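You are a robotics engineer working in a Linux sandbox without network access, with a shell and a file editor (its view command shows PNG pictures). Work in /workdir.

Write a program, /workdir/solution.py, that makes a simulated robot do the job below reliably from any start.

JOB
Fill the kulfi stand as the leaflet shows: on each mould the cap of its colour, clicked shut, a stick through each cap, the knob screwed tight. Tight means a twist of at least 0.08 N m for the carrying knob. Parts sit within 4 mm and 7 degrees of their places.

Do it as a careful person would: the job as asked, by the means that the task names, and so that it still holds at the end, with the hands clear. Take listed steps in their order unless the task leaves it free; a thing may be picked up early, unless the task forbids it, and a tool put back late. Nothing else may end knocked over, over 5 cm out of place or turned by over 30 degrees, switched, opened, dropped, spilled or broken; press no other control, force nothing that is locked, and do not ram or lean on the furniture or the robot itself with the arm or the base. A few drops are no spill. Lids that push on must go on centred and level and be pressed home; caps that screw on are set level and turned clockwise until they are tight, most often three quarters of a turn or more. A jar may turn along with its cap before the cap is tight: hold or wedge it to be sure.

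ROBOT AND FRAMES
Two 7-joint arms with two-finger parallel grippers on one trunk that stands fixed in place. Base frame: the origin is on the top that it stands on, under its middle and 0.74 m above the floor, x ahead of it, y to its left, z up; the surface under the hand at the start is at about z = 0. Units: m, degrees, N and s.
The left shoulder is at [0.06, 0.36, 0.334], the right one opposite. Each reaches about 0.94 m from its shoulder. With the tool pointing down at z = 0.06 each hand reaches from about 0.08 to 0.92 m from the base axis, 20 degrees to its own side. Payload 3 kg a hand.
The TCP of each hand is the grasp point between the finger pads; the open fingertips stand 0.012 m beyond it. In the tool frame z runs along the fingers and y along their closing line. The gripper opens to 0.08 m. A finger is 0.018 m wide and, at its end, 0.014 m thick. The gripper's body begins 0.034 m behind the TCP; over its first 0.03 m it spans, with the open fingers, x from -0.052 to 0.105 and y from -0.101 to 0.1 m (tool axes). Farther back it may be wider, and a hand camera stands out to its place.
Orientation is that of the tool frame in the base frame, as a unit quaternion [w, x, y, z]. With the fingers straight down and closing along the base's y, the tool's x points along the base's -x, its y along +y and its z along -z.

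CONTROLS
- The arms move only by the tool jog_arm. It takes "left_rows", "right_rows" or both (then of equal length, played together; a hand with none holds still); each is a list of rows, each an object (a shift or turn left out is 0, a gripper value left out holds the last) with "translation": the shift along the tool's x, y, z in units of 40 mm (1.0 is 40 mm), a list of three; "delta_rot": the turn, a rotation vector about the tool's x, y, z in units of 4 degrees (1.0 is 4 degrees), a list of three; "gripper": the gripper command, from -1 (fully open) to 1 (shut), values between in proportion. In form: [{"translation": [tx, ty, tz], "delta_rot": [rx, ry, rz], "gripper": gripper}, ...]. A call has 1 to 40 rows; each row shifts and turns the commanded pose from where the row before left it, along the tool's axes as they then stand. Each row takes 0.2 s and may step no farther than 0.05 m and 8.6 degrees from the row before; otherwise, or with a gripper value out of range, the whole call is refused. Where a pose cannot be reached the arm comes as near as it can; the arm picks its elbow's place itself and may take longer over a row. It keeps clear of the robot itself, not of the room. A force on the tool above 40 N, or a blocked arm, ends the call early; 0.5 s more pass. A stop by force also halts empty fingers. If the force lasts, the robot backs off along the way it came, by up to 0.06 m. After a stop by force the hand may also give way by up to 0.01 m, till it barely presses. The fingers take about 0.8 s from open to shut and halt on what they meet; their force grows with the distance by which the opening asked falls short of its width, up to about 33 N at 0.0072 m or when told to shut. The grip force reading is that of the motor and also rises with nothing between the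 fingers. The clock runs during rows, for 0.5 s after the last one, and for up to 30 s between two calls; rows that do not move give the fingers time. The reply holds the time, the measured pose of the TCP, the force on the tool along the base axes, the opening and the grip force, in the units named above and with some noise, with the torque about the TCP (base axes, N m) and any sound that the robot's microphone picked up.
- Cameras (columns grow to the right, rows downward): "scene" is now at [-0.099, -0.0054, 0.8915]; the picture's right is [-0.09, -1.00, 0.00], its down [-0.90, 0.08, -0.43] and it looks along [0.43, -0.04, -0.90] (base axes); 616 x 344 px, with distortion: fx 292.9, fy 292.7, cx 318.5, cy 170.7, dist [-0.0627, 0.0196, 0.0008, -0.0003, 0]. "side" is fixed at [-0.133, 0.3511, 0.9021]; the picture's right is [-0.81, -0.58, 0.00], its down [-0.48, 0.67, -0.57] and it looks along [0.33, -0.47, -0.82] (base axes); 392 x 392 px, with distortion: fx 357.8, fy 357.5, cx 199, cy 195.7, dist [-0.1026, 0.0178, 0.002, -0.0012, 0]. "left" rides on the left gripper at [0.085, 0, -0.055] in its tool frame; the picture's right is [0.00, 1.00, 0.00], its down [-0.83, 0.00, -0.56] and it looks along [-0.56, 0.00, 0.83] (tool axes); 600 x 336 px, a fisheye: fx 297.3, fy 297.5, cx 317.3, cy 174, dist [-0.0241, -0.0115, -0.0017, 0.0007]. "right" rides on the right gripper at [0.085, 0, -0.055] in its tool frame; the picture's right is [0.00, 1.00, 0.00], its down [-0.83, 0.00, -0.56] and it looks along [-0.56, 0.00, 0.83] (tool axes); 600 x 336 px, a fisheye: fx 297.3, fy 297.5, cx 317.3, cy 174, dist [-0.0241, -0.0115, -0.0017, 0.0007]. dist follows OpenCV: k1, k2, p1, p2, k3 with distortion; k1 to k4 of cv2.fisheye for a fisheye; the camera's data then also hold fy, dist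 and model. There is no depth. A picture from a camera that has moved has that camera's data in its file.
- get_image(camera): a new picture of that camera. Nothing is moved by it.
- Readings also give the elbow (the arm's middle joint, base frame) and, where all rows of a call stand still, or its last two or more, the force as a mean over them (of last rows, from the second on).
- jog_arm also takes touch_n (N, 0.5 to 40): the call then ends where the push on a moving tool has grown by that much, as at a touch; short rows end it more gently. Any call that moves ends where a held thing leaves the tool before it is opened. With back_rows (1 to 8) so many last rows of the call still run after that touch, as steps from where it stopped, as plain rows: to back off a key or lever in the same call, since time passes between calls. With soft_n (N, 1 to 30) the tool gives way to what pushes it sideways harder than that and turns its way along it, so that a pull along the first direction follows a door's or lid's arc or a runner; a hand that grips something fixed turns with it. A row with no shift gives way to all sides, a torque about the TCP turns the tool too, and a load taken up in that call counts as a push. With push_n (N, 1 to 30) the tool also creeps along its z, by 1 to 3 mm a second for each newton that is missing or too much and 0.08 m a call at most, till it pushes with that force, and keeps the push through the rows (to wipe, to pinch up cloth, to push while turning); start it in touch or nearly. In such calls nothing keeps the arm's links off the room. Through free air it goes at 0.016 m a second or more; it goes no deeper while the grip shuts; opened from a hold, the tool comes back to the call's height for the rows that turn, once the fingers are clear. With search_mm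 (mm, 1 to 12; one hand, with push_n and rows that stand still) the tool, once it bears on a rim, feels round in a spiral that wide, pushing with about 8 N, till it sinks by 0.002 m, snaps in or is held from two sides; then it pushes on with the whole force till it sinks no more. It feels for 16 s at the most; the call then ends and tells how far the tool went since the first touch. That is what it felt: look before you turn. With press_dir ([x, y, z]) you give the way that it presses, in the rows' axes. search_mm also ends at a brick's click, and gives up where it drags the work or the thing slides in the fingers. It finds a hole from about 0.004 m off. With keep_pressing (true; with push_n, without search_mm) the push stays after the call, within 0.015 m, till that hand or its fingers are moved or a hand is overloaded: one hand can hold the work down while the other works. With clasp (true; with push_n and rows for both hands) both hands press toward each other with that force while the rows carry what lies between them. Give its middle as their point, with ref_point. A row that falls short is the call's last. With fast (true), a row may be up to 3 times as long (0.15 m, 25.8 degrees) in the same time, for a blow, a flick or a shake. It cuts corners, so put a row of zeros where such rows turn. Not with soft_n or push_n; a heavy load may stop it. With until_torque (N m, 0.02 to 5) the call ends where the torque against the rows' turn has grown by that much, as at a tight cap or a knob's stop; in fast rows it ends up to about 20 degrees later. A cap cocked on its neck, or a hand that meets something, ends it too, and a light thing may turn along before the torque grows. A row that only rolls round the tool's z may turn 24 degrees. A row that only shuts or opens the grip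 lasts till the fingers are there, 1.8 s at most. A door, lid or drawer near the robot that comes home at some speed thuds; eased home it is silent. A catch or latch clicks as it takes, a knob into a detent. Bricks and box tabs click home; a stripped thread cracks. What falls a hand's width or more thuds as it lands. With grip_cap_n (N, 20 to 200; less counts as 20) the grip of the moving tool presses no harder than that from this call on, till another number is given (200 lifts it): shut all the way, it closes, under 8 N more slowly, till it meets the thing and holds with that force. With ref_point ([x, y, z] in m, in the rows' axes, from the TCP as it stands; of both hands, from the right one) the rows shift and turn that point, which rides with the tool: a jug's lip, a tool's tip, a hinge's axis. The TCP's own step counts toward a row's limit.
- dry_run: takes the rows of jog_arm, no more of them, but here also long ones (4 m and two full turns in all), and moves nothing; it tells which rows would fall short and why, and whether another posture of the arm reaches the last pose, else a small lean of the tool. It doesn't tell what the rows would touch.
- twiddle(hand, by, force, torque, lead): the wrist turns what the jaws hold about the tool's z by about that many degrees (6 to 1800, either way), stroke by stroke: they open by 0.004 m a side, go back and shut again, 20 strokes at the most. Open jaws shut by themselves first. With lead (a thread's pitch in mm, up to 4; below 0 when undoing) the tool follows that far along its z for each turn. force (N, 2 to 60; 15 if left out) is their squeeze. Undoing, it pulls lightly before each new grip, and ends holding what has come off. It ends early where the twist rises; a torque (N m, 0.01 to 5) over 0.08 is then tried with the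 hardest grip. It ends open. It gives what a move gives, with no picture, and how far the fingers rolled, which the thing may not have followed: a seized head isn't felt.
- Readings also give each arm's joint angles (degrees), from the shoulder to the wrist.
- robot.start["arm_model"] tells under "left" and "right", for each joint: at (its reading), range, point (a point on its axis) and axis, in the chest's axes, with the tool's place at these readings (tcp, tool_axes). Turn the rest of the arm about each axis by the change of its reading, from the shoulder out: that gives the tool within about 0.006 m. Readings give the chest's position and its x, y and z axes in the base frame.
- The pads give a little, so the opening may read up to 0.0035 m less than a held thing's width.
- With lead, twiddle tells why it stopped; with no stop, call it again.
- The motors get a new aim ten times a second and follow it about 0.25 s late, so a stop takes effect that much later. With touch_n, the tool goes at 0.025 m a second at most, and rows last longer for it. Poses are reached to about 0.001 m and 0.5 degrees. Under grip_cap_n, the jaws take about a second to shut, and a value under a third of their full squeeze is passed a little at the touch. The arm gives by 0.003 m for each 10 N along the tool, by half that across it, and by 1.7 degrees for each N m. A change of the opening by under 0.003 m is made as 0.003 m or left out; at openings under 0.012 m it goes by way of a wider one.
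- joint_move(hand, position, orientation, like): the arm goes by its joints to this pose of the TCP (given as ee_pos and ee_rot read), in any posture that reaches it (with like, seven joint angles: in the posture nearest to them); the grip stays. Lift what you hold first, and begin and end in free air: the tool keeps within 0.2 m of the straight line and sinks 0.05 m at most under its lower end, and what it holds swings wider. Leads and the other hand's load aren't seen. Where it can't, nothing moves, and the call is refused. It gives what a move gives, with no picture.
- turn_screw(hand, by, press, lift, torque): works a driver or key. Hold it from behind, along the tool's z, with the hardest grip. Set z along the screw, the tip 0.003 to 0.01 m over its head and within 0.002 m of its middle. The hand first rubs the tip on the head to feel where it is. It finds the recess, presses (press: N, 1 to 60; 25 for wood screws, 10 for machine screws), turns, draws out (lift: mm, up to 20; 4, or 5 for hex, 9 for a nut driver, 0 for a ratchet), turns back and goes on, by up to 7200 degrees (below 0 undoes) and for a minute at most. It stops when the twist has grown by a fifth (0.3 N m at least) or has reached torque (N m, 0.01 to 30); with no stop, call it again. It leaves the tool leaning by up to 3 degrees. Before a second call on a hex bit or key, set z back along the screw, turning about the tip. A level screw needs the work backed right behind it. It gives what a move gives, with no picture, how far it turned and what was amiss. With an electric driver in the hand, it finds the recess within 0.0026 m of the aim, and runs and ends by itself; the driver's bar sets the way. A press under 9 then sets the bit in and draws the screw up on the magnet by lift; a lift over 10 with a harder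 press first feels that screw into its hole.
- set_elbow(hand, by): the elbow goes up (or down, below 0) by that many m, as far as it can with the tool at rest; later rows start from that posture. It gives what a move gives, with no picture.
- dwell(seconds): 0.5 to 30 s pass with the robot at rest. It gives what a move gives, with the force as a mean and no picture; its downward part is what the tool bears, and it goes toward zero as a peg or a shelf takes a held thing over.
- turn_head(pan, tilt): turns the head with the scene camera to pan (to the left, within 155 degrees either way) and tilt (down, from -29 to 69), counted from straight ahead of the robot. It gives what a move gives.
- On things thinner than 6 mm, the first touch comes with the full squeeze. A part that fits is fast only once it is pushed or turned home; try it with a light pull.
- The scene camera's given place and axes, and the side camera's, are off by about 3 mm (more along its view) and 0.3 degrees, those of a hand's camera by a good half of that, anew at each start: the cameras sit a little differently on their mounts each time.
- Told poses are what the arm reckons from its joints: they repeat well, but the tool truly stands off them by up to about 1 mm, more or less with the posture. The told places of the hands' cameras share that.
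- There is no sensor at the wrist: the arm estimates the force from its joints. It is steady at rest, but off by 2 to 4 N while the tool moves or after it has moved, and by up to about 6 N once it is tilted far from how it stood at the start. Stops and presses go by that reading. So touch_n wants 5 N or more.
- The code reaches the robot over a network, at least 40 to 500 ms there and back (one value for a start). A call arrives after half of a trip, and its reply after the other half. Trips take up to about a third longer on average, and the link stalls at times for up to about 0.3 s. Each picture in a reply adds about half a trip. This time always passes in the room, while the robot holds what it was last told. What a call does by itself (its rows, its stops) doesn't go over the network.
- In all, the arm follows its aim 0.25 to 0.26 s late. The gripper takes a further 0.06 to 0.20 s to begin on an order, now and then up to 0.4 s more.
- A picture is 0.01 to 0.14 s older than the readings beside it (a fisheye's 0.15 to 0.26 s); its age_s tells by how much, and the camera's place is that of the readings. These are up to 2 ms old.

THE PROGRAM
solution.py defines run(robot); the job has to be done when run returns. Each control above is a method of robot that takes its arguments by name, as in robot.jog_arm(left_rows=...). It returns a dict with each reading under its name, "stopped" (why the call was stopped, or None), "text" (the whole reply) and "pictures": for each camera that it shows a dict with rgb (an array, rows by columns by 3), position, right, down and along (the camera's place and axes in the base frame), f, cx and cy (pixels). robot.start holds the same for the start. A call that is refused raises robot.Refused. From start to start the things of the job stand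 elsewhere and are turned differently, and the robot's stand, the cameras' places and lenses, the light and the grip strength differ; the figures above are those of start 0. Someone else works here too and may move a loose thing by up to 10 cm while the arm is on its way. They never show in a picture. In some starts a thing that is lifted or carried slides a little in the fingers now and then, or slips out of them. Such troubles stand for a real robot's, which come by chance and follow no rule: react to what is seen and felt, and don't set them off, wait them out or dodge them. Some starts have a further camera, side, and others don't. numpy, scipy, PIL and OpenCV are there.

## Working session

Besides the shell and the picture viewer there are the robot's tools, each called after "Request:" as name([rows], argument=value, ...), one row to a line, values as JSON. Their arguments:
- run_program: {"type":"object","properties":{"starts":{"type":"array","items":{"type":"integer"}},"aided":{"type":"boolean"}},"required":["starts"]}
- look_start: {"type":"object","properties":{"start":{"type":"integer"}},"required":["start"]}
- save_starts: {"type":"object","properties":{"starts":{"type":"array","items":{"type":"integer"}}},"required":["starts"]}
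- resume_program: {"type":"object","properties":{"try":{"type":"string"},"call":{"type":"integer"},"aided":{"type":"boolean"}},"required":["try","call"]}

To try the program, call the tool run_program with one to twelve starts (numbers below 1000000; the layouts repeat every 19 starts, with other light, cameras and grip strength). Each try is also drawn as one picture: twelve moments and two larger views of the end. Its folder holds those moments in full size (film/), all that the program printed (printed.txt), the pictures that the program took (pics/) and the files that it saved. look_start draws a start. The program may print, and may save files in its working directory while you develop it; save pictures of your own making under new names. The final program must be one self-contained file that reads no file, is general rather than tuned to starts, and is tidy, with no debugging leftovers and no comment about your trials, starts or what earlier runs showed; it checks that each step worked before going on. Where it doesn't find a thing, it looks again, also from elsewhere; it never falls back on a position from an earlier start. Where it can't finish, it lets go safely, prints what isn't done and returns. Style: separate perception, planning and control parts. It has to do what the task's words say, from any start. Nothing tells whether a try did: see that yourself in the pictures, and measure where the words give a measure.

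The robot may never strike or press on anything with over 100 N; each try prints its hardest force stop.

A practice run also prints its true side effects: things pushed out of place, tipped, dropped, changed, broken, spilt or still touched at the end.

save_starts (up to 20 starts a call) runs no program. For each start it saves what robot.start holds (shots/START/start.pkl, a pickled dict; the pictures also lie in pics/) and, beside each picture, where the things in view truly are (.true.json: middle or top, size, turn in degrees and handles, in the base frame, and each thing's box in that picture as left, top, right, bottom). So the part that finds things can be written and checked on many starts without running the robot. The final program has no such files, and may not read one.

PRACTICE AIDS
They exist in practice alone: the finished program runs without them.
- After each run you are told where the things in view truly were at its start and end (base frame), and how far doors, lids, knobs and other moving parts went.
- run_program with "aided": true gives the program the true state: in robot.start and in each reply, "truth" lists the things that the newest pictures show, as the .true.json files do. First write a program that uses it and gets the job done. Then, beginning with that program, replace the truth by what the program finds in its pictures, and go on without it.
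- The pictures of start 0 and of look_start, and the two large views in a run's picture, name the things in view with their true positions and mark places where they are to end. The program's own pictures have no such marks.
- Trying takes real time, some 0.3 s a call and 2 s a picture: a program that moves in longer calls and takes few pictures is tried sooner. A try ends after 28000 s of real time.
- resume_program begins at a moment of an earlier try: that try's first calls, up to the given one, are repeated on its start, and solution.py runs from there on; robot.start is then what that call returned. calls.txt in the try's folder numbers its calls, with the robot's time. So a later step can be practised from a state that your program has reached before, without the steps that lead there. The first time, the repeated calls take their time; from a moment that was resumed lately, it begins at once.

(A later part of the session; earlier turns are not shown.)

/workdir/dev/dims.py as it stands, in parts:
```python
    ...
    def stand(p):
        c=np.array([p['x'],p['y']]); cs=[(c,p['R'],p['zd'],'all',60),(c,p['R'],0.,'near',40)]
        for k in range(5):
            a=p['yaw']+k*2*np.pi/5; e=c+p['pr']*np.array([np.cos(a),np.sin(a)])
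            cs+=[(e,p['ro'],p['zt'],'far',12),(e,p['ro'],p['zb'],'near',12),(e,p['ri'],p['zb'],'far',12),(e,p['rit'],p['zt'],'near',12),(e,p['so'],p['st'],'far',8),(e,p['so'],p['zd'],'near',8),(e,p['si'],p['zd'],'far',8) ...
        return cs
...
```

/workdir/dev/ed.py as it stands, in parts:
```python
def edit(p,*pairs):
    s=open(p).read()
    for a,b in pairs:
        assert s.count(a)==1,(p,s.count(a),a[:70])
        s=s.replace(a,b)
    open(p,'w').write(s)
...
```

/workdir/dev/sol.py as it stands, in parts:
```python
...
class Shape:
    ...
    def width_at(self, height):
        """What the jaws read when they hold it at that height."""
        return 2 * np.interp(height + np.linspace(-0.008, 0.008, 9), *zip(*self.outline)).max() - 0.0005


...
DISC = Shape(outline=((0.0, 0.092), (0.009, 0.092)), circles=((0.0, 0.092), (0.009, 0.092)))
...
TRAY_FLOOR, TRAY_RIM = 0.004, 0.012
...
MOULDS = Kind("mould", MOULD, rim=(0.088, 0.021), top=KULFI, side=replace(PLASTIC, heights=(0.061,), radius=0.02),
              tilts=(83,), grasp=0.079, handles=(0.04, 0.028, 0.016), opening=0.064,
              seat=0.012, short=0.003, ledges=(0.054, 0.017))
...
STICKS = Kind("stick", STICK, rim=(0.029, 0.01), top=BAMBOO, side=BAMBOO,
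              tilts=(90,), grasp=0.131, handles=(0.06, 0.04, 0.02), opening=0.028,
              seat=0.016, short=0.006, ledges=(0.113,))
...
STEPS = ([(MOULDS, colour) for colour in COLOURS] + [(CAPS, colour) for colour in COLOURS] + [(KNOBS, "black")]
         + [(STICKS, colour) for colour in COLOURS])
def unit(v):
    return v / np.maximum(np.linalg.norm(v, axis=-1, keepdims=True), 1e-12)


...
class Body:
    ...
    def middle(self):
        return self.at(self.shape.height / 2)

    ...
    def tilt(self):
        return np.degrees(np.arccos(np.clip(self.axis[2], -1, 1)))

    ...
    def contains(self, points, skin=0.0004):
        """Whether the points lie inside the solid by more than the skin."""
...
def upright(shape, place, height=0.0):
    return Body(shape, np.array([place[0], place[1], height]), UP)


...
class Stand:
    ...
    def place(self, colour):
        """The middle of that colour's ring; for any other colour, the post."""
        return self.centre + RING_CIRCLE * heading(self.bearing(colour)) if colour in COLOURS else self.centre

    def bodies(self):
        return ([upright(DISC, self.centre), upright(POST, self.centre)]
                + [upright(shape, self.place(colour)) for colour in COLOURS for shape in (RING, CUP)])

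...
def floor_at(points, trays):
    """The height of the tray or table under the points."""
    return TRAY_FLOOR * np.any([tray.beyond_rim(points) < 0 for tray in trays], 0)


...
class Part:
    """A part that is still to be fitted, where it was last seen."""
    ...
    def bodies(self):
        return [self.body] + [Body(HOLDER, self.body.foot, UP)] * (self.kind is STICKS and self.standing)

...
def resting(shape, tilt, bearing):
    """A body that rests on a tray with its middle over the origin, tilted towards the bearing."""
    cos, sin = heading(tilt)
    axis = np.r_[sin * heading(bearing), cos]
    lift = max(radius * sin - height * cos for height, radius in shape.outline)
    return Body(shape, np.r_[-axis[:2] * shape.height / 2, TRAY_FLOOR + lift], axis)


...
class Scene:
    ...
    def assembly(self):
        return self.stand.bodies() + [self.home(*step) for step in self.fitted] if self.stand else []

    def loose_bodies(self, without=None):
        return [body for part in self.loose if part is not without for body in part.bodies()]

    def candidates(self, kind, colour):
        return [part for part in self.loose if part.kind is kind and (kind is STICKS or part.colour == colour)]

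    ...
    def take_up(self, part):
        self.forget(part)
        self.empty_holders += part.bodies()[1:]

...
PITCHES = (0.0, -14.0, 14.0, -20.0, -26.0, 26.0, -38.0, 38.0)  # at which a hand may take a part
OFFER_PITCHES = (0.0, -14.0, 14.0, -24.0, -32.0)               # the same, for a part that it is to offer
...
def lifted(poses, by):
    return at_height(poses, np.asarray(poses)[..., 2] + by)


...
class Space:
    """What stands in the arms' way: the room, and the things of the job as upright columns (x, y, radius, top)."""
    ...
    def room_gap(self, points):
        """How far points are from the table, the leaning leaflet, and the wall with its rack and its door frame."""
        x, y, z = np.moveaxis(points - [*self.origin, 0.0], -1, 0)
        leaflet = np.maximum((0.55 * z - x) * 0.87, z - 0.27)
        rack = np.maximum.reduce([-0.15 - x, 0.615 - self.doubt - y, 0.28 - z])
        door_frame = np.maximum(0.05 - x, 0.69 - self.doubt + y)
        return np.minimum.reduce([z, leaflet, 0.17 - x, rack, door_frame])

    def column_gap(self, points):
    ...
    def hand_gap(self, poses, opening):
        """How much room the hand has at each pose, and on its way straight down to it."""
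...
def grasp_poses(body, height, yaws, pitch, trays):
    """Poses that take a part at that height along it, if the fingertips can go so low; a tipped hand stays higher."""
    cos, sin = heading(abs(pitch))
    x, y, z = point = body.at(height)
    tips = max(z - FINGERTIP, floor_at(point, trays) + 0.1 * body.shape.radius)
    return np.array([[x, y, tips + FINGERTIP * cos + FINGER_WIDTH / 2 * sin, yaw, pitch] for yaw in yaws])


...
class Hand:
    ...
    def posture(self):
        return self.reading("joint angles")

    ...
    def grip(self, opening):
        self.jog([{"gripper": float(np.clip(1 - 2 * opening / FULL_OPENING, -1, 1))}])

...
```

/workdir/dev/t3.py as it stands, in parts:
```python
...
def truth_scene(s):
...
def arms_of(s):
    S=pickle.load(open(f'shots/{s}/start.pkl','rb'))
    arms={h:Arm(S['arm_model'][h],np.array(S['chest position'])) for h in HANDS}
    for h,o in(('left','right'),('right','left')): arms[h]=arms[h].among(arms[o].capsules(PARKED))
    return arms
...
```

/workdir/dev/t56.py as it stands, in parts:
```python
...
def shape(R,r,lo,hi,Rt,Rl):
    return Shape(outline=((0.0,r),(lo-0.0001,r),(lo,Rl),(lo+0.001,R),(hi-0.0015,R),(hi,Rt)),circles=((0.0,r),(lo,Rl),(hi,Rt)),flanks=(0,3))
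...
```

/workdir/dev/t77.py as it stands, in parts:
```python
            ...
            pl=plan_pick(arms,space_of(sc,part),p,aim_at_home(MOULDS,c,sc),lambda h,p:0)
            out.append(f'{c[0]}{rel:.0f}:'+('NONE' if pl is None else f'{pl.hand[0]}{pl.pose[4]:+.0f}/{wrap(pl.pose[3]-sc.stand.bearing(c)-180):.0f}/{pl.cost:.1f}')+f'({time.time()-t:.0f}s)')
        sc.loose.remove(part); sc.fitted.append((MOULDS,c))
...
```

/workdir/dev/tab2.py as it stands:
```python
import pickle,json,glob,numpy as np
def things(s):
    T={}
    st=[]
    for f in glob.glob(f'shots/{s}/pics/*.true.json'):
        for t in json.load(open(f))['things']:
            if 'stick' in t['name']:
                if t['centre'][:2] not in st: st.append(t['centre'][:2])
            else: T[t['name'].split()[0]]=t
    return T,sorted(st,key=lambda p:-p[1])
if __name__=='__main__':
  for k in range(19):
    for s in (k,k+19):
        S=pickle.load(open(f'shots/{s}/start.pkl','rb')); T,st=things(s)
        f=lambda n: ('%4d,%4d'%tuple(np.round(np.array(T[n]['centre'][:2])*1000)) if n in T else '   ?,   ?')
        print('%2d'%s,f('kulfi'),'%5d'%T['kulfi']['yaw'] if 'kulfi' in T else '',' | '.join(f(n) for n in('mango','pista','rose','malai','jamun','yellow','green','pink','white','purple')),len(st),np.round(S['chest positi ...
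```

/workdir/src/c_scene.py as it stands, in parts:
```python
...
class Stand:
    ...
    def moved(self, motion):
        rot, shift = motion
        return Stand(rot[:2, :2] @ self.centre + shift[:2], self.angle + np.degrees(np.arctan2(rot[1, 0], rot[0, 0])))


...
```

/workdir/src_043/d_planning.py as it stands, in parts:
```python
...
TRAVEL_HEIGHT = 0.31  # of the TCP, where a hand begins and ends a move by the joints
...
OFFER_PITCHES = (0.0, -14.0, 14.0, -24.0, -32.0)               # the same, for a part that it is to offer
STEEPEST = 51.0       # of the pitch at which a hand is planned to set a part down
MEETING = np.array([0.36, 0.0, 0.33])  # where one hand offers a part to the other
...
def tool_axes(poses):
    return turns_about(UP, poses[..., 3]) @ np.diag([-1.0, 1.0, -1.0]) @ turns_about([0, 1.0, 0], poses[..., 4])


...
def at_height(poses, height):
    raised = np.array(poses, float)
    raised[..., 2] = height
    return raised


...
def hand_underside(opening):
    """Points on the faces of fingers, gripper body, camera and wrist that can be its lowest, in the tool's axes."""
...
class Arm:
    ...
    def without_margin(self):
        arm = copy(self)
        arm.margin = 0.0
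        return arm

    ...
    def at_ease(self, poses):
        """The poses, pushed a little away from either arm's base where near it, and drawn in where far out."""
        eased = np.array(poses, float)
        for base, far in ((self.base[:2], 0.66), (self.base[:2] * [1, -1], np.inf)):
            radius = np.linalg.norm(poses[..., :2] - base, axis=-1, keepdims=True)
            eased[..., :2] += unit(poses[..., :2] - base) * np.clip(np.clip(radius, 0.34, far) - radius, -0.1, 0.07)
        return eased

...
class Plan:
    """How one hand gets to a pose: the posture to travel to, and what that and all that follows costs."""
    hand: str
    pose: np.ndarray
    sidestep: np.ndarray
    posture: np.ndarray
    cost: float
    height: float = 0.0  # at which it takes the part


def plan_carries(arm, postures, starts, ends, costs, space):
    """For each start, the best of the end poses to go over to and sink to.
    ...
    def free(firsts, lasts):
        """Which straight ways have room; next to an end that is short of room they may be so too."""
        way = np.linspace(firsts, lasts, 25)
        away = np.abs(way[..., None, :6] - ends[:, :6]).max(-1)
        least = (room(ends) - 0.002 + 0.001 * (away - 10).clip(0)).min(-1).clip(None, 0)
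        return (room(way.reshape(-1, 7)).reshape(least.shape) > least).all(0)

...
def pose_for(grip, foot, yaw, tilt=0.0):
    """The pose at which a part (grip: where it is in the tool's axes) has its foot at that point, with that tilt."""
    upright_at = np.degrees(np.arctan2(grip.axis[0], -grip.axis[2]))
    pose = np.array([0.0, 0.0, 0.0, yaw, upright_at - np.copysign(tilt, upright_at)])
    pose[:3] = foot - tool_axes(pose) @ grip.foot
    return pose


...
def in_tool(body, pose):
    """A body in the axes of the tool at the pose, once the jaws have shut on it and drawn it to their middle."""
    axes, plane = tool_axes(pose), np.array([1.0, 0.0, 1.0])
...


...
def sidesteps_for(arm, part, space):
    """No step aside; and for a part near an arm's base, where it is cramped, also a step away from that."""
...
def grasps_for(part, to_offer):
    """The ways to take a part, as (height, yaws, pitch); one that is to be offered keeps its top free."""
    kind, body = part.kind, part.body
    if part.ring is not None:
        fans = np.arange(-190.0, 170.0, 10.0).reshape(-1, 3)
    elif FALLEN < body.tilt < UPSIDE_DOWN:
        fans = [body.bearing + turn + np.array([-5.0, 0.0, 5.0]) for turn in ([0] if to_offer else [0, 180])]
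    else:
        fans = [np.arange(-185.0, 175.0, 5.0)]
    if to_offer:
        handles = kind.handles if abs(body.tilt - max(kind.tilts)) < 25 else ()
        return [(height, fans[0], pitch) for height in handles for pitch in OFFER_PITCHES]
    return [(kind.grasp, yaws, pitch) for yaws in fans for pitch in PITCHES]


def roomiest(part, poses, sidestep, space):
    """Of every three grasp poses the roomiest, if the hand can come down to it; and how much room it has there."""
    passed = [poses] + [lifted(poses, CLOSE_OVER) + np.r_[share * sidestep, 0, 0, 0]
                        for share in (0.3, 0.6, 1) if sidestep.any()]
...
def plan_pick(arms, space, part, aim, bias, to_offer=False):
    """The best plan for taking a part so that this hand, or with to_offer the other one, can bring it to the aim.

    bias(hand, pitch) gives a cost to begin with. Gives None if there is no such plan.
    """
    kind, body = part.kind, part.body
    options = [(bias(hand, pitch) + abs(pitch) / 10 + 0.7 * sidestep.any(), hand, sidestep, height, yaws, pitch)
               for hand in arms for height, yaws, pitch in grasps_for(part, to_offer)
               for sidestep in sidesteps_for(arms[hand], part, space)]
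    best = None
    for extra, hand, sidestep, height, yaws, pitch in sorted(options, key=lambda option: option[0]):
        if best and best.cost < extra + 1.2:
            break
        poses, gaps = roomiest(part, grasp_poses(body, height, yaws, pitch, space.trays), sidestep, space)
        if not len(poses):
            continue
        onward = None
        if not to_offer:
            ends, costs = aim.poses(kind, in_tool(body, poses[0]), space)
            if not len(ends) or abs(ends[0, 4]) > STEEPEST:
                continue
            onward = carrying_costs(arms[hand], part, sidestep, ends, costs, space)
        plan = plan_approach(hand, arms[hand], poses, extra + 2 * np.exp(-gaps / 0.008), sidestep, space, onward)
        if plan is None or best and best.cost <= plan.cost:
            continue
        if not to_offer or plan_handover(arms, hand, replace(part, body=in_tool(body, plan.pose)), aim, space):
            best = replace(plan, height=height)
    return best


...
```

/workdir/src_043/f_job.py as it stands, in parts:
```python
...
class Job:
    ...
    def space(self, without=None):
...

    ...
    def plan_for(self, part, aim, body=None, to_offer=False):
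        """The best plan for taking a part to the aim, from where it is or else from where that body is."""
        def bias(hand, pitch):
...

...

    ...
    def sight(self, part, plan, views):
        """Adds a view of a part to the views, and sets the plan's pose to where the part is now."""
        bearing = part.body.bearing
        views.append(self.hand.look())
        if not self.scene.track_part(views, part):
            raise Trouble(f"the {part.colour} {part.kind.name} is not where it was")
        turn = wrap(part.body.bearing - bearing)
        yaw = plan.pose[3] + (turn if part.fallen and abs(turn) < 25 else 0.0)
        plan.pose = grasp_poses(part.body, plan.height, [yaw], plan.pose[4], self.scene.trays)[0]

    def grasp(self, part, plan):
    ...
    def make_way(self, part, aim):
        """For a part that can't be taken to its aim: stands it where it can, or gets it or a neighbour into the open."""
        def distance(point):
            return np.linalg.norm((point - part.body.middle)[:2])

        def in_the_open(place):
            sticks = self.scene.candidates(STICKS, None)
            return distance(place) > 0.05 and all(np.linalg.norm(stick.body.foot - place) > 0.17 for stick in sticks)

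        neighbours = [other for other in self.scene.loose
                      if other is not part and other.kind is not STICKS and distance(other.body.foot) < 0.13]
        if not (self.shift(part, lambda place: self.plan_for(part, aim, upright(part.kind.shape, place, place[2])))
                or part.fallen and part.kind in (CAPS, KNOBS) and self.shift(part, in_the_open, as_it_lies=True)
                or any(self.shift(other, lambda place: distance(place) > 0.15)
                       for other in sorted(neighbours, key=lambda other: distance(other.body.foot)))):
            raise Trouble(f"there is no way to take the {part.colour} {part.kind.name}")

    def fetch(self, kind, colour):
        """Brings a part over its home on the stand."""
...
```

```bash
cd /workdir; export OMP_NUM_THREADS=1 OPENBLAS_NUM_THREADS=1; cat > dev/t86.py <<'E'
from vt import *
from t3 import arms_of, space_of, truth_scene
def sample(s,rng,kind=MOULDS):
    sc=truth_scene(s); steps=[i for i,st in enumerate(STEPS) if st[0] is kind]; k=rng.choice(steps)
    for kd,c in STEPS[:k]:
        p=sc.candidates(kd,c)[0]; sc.take_up(p); sc.fitted.append((kd,c))
    part=sc.candidates(*STEPS[k])[0]; sc.take_up(part); start=part.body.foot[:2]; home=sc.stand.place(STEPS[k][1])
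    for _ in range(500):
        at=start+(home-start)*(rng.random() if rng.random()<0.25 else 0)+rng.normal(0,0.055,2)
        b=resting(kind.shape,rng.choice(kind.tilts),rng.uniform(0,360)); b.foot=b.foot+np.r_[at,floor_at(at,sc.trays)-TRAY_FLOOR]
        pts=b.at(np.linspace(0,kind.shape.height,8)[:,None]); r=kind.shape.radius*0.85
        d=np.linalg.norm(pts[:,:2]-sc.stand.centre,axis=1).min()-DISC.radius-r
        if d<-0.03: continue
        if d<0: b.foot=b.foot+np.r_[-d*unit(b.middle[:2]-sc.stand.centre),0]
        over=b.at(np.linspace(0,kind.shape.height,8)[:,None])[:,0].max()+r-sc.leaflet[0]
        if over>0.03: continue
        if over>0: b.foot=b.foot-[over,0,0]
        pts=b.at(np.linspace(0,kind.shape.height,8)[:,None])
        if Space(sc.assembly()+sc.loose_bodies()+sc.empty_holders).column_gap(pts*[1,1,0]).min()<r-0.003: continue
        part=Part(kind,part.colour,b); sc.loose.append(part); return sc,part,STEPS[k]
def best(part,sp,heights,turns,pitches):
    return max(sp.hand_gap(grasp_poses(part.body,h,part.body.bearing+np.add.outer(turns,[-5,0,5]).ravel(),p,sp.trays),part.kind.opening).max() for h in heights for p in pitches)
if __name__=='__main__':
    rng=np.random.default_rng(0); R=[]
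    for n in range(300):
        s=n%19; sc,part,_=sample(s,rng)
        sp=Space(sc.assembly()+[b for p in sc.loose if p.kind is STICKS for b in p.bodies()],sc.trays,sc.leaflet)
        H=MOULDS.handles; row=[best(part,sp,H,[0],OFFER_PITCHES)]
        if row[0]<0.004:
            row+=[best(part,sp,H,[-15,15],OFFER_PITCHES),best(part,sp,H,[-30,30],OFFER_PITCHES),best(part,sp,H+(0.06,0.079),[0,180],PITCHES),best(part,sp,H+(0.06,0.079),[-15,15,165,195],PITCHES),best(part,sp,H+(0.06,0.079),[-30,30,150,210],PITCHES)]
            top=[sp.hand_gap(np.array([[*part.body.at(h)[:2],part.body.at(h)[2]+0.018+0.012,y,p] for y in range(0,360,15) for p in (0,-14,14,-26,26)]),0.0).max() for h in (0.02,0.045,0.07)]
            row.append(max(top))
            print(s,(part.body.middle[:2]-sc.stand.centre).round(3),round(sc.leaflet[0]-part.body.middle[0],3),round(part.body.bearing),(np.array(row)*1000).round(),flush=True)
        R.append(row+[1]*(7-len(row)))
    R=np.array(R)>=0.004
    print('now',R[:,0].mean(),'skew15',R[:,:2].any(1).mean(),'skew30',R[:,:3].any(1).mean(),'any',R[:,[0,3]].any(1).mean(),'any+15',R[:,[0,1,3,4]].any(1).mean(),'any+30',R[:,:6].any(1).mean(),'drag',R[:,[0,6]].any(1).mean())
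E
timeout 550 python3 dev/t86.py
```

```text
0 [-0.143  0.286] 0.355 -67 [-1.  1.  3. 14. 16. 16. 28.]
2 [-0.016  0.151] 0.203 12 [ 2.  3.  5. 12. 18. 16. 31.]
8 [0.108 0.129] 0.037 116 [-21. -11. -10.  -0.   3.   7.  27.]
10 [0.13  0.439] 0.028 -77 [-22. -13.  -3. -23. -10.   3.  25.]
13 [ 0.09  -0.123] 0.055 -134 [-9. -4. -3. -3.  1.  2. 19.]
0 [0.011 0.115] 0.201 -166 [-15.   0.   1.  -8.   1.   2.  22.]
3 [0.067 0.238] 0.086 93 [ 4.  5.  9.  4.  6. 11. 42.]
9 [0.057 0.153] 0.078 155 [ 3.  3.  1.  3.  7. 13. 31.]
11 [-0.149  0.332] 0.307 124 [ 1.  5.  8. 19. 24. 24. 31.]
16 [0.045 0.184] 0.155 -8 [-2.  0.  6.  2.  3.  7. 37.]
3 [-0.002  0.145] 0.155 166 [ 2.  4.  7. 10. 13. 11. 31.]
4 [-0.006  0.149] 0.134 71 [ 2. 10.  6. 24. 24. 24. 41.]
10 [0.072 0.186] 0.086 41 [ 0.  6. 12. 12. 15. 14. 39.]
11 [0.051 0.391] 0.107 -53 [ 1. 10. 16. 22. 24. 23. 41.]
15 [0.051 0.133] 0.095 34 [ 2.  3.  4. 14. 20. 15. 27.]
17 [0.12  0.412] 0.08 -1 [-1. -1. -1.  2.  2.  2. 31.]
6 [-0.147  0.34 ] 0.316 6 [ 3.  3. 10. 24. 24. 22. 35.]
7 [0.064 0.089] 0.151 142 [-4. -4. -4. -1. -1.  3. 29.]
9 [-0.026  0.405] 0.161 -64 [ 3. 11. 16. 24. 24. 24. 39.]
12 [-0.014  0.184] 0.23 143 [ 2.  6. 13. 21. 23. 22. 46.]
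18 [0.117 0.139] 0.032 -110 [-26. -18. -11.  -3.   3.   9.  31.]
4 [0.072 0.232] 0.056 -131 [-2.  0.  2. 12. 17. 24. 39.]
9 [-0.207  0.378] 0.342 -164 [-1.  0.  7. 14. 15. 12. 31.]
14 [-0.018  0.125] 0.236 -24 [ 0.  3.  1.  0.  3.  6. 28.]
17 [0.156 0.328] 0.044 -102 [-17. -12.  -2.  -4.   2.   3.  31.]
18 [0.089 0.104] 0.06 93 [-4. -4. -5. -2.  2.  5. 27.]
6 [-0.074  0.181] 0.243 128 [ 4. 11. 19. 22. 23. 22. 50.]
14 [-0.099  0.13 ] 0.317 -135 [-2.  4. 10. 10. 12. 15. 36.]
18 [0.089 0.14 ] 0.06 80 [-3.  0.  1.  1.  5. 11. 31.]
9 [0.032 0.167] 0.103 55 [ 3.  7. 12. 16. 18. 20. 40.]
12 [-0.067  0.227] 0.283 72 [-1.  3.  9. 11. 14. 18. 42.]
13 [-0.015  0.416] 0.16 169 [-1. -1.  3.  2.  2.  5. 33.]
18 [0.113 0.326] 0.036 65 [-5. -2. -2. -2.  3.  6. 25.]
1 [-0.027  0.126] 0.182 16 [-10.  -6.  -3.   1.   5.   2.  27.]
7 [-0.02   0.418] 0.235 9 [-2. -1.  3.  2.  2.  5. 34.]
9 [0.069 0.255] 0.066 -114 [-1.  0.  2.  9. 14. 20. 40.]
12 [-0.053  0.122] 0.269 65 [-2.  7.  8.  3.  7. 10. 27.]
14 [-0.073  0.346] 0.291 -85 [-2.  0.  3.  2.  5. 10. 40.]
18 [0.06  0.152] 0.089 -141 [ 2.  6.  9. 16. 17. 13. 31.]
1 [-0.223  0.214] 0.378 106 [-2.  1.  7.  8. 11. 16. 41.]
3 [-0.036  0.116] 0.189 -134 [-5.  3.  1.  4.  3.  4. 24.]
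8 [-0.024  0.135] 0.169 -159 [-0. -1. -2.  0. -1.  6. 32.]
3 [0.045 0.45 ] 0.108 107 [-1.  6. 13. 20. 20. 20. 30.]
15 [0.082 0.458] 0.064 72 [-1.  1.  8.  5.  8. 10. 27.]
18 [-0.231  0.351] 0.38 -107 [-2. -2.  4.  6. 10. 13. 38.]
1 [-0.203  0.24 ] 0.358 -60 [-2.  2.  8. 14. 18. 19. 30.]
2 [-0.082  0.39 ] 0.269 -146 [ 4. 11. 16. 21. 23. 22. 49.]
6 [-0.11   0.343] 0.279 -70 [ 4.  8. 13. 15. 19. 24. 48.]
7 [0.154 0.181] 0.061 -127 [ 3.  6. -1.  9. 16. 23. 31.]
9 [0.092 0.184] 0.043 -126 [-8. -3. -7.  2.  5.  7. 31.]
13 [0.037 0.451] 0.108 117 [ 3. 11. 13. 11. 15. 16. 31.]
14 [0.075 0.106] 0.143 125 [-3. -0.  4.  4.  9. 16. 29.]
15 [-0.133  0.152] 0.279 71 [ 2.  9. 16. 15. 19. 18. 31.]
0 [0.168 0.244] 0.044 -98 [-17. -14.  -4.  -8.   2.   2.  31.]
1 [-0.154  0.289] 0.309 -108 [ 3.  4.  4. 15. 17. 16. 31.]
2 [-0.137  0.283] 0.324 69 [ 1.  4.  5.  7. 12. 16. 38.]
11 [0.091 0.473] 0.067 86 [ 3.  8.  8.  3. 10. 19. 48.]
13 [-0.11  0.11] 0.255 5 [-3. -2. -2. -2. -2. -1. 32.]
4 [-0.023  0.367] 0.151 -35 [ 3. 11. 17. 22. 24. 24. 49.]
5 [0.036 0.173] 0.091 -177 [-3. -1. -1.  2.  2.  2. 32.]
6 [-0.129  0.376] 0.298 -86 [-1. -1. -1.  2.  2.  2. 31.]
8 [-0.135  0.337] 0.28 -49 [ 4. 11. 17. 23. 24. 24. 48.]
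9 [-0.169  0.143] 0.304 117 [ 1.  9. 15.  8. 13. 17. 31.]
17 [-0.055  0.156] 0.255 35 [ 3.  5. 10.  5. 10. 12. 31.]
0 [-0.087  0.075] 0.299 -112 [-3.  1.  8. -1.  3.  8. 27.]
4 [0.094 0.223] 0.034 -104 [-25. -20.  -9. -10.   3.   7.  31.]
7 [0.119 0.034] 0.096 76 [-7.  1.  6. 11. 13. 18. 35.]
1 [0.096 0.401] 0.059 -144 [ 1.  0. -2. 22. 24. 21. 44.]
11 [-0.081  0.15 ] 0.239 -37 [ 0.  4.  9. 14. 15. 10. 31.]
now 0.77 skew15 0.8566666666666667 skew30 0.9 any 0.9033333333333333 any+15 0.93 any+30 0.9666666666666667 drag 1.0
```

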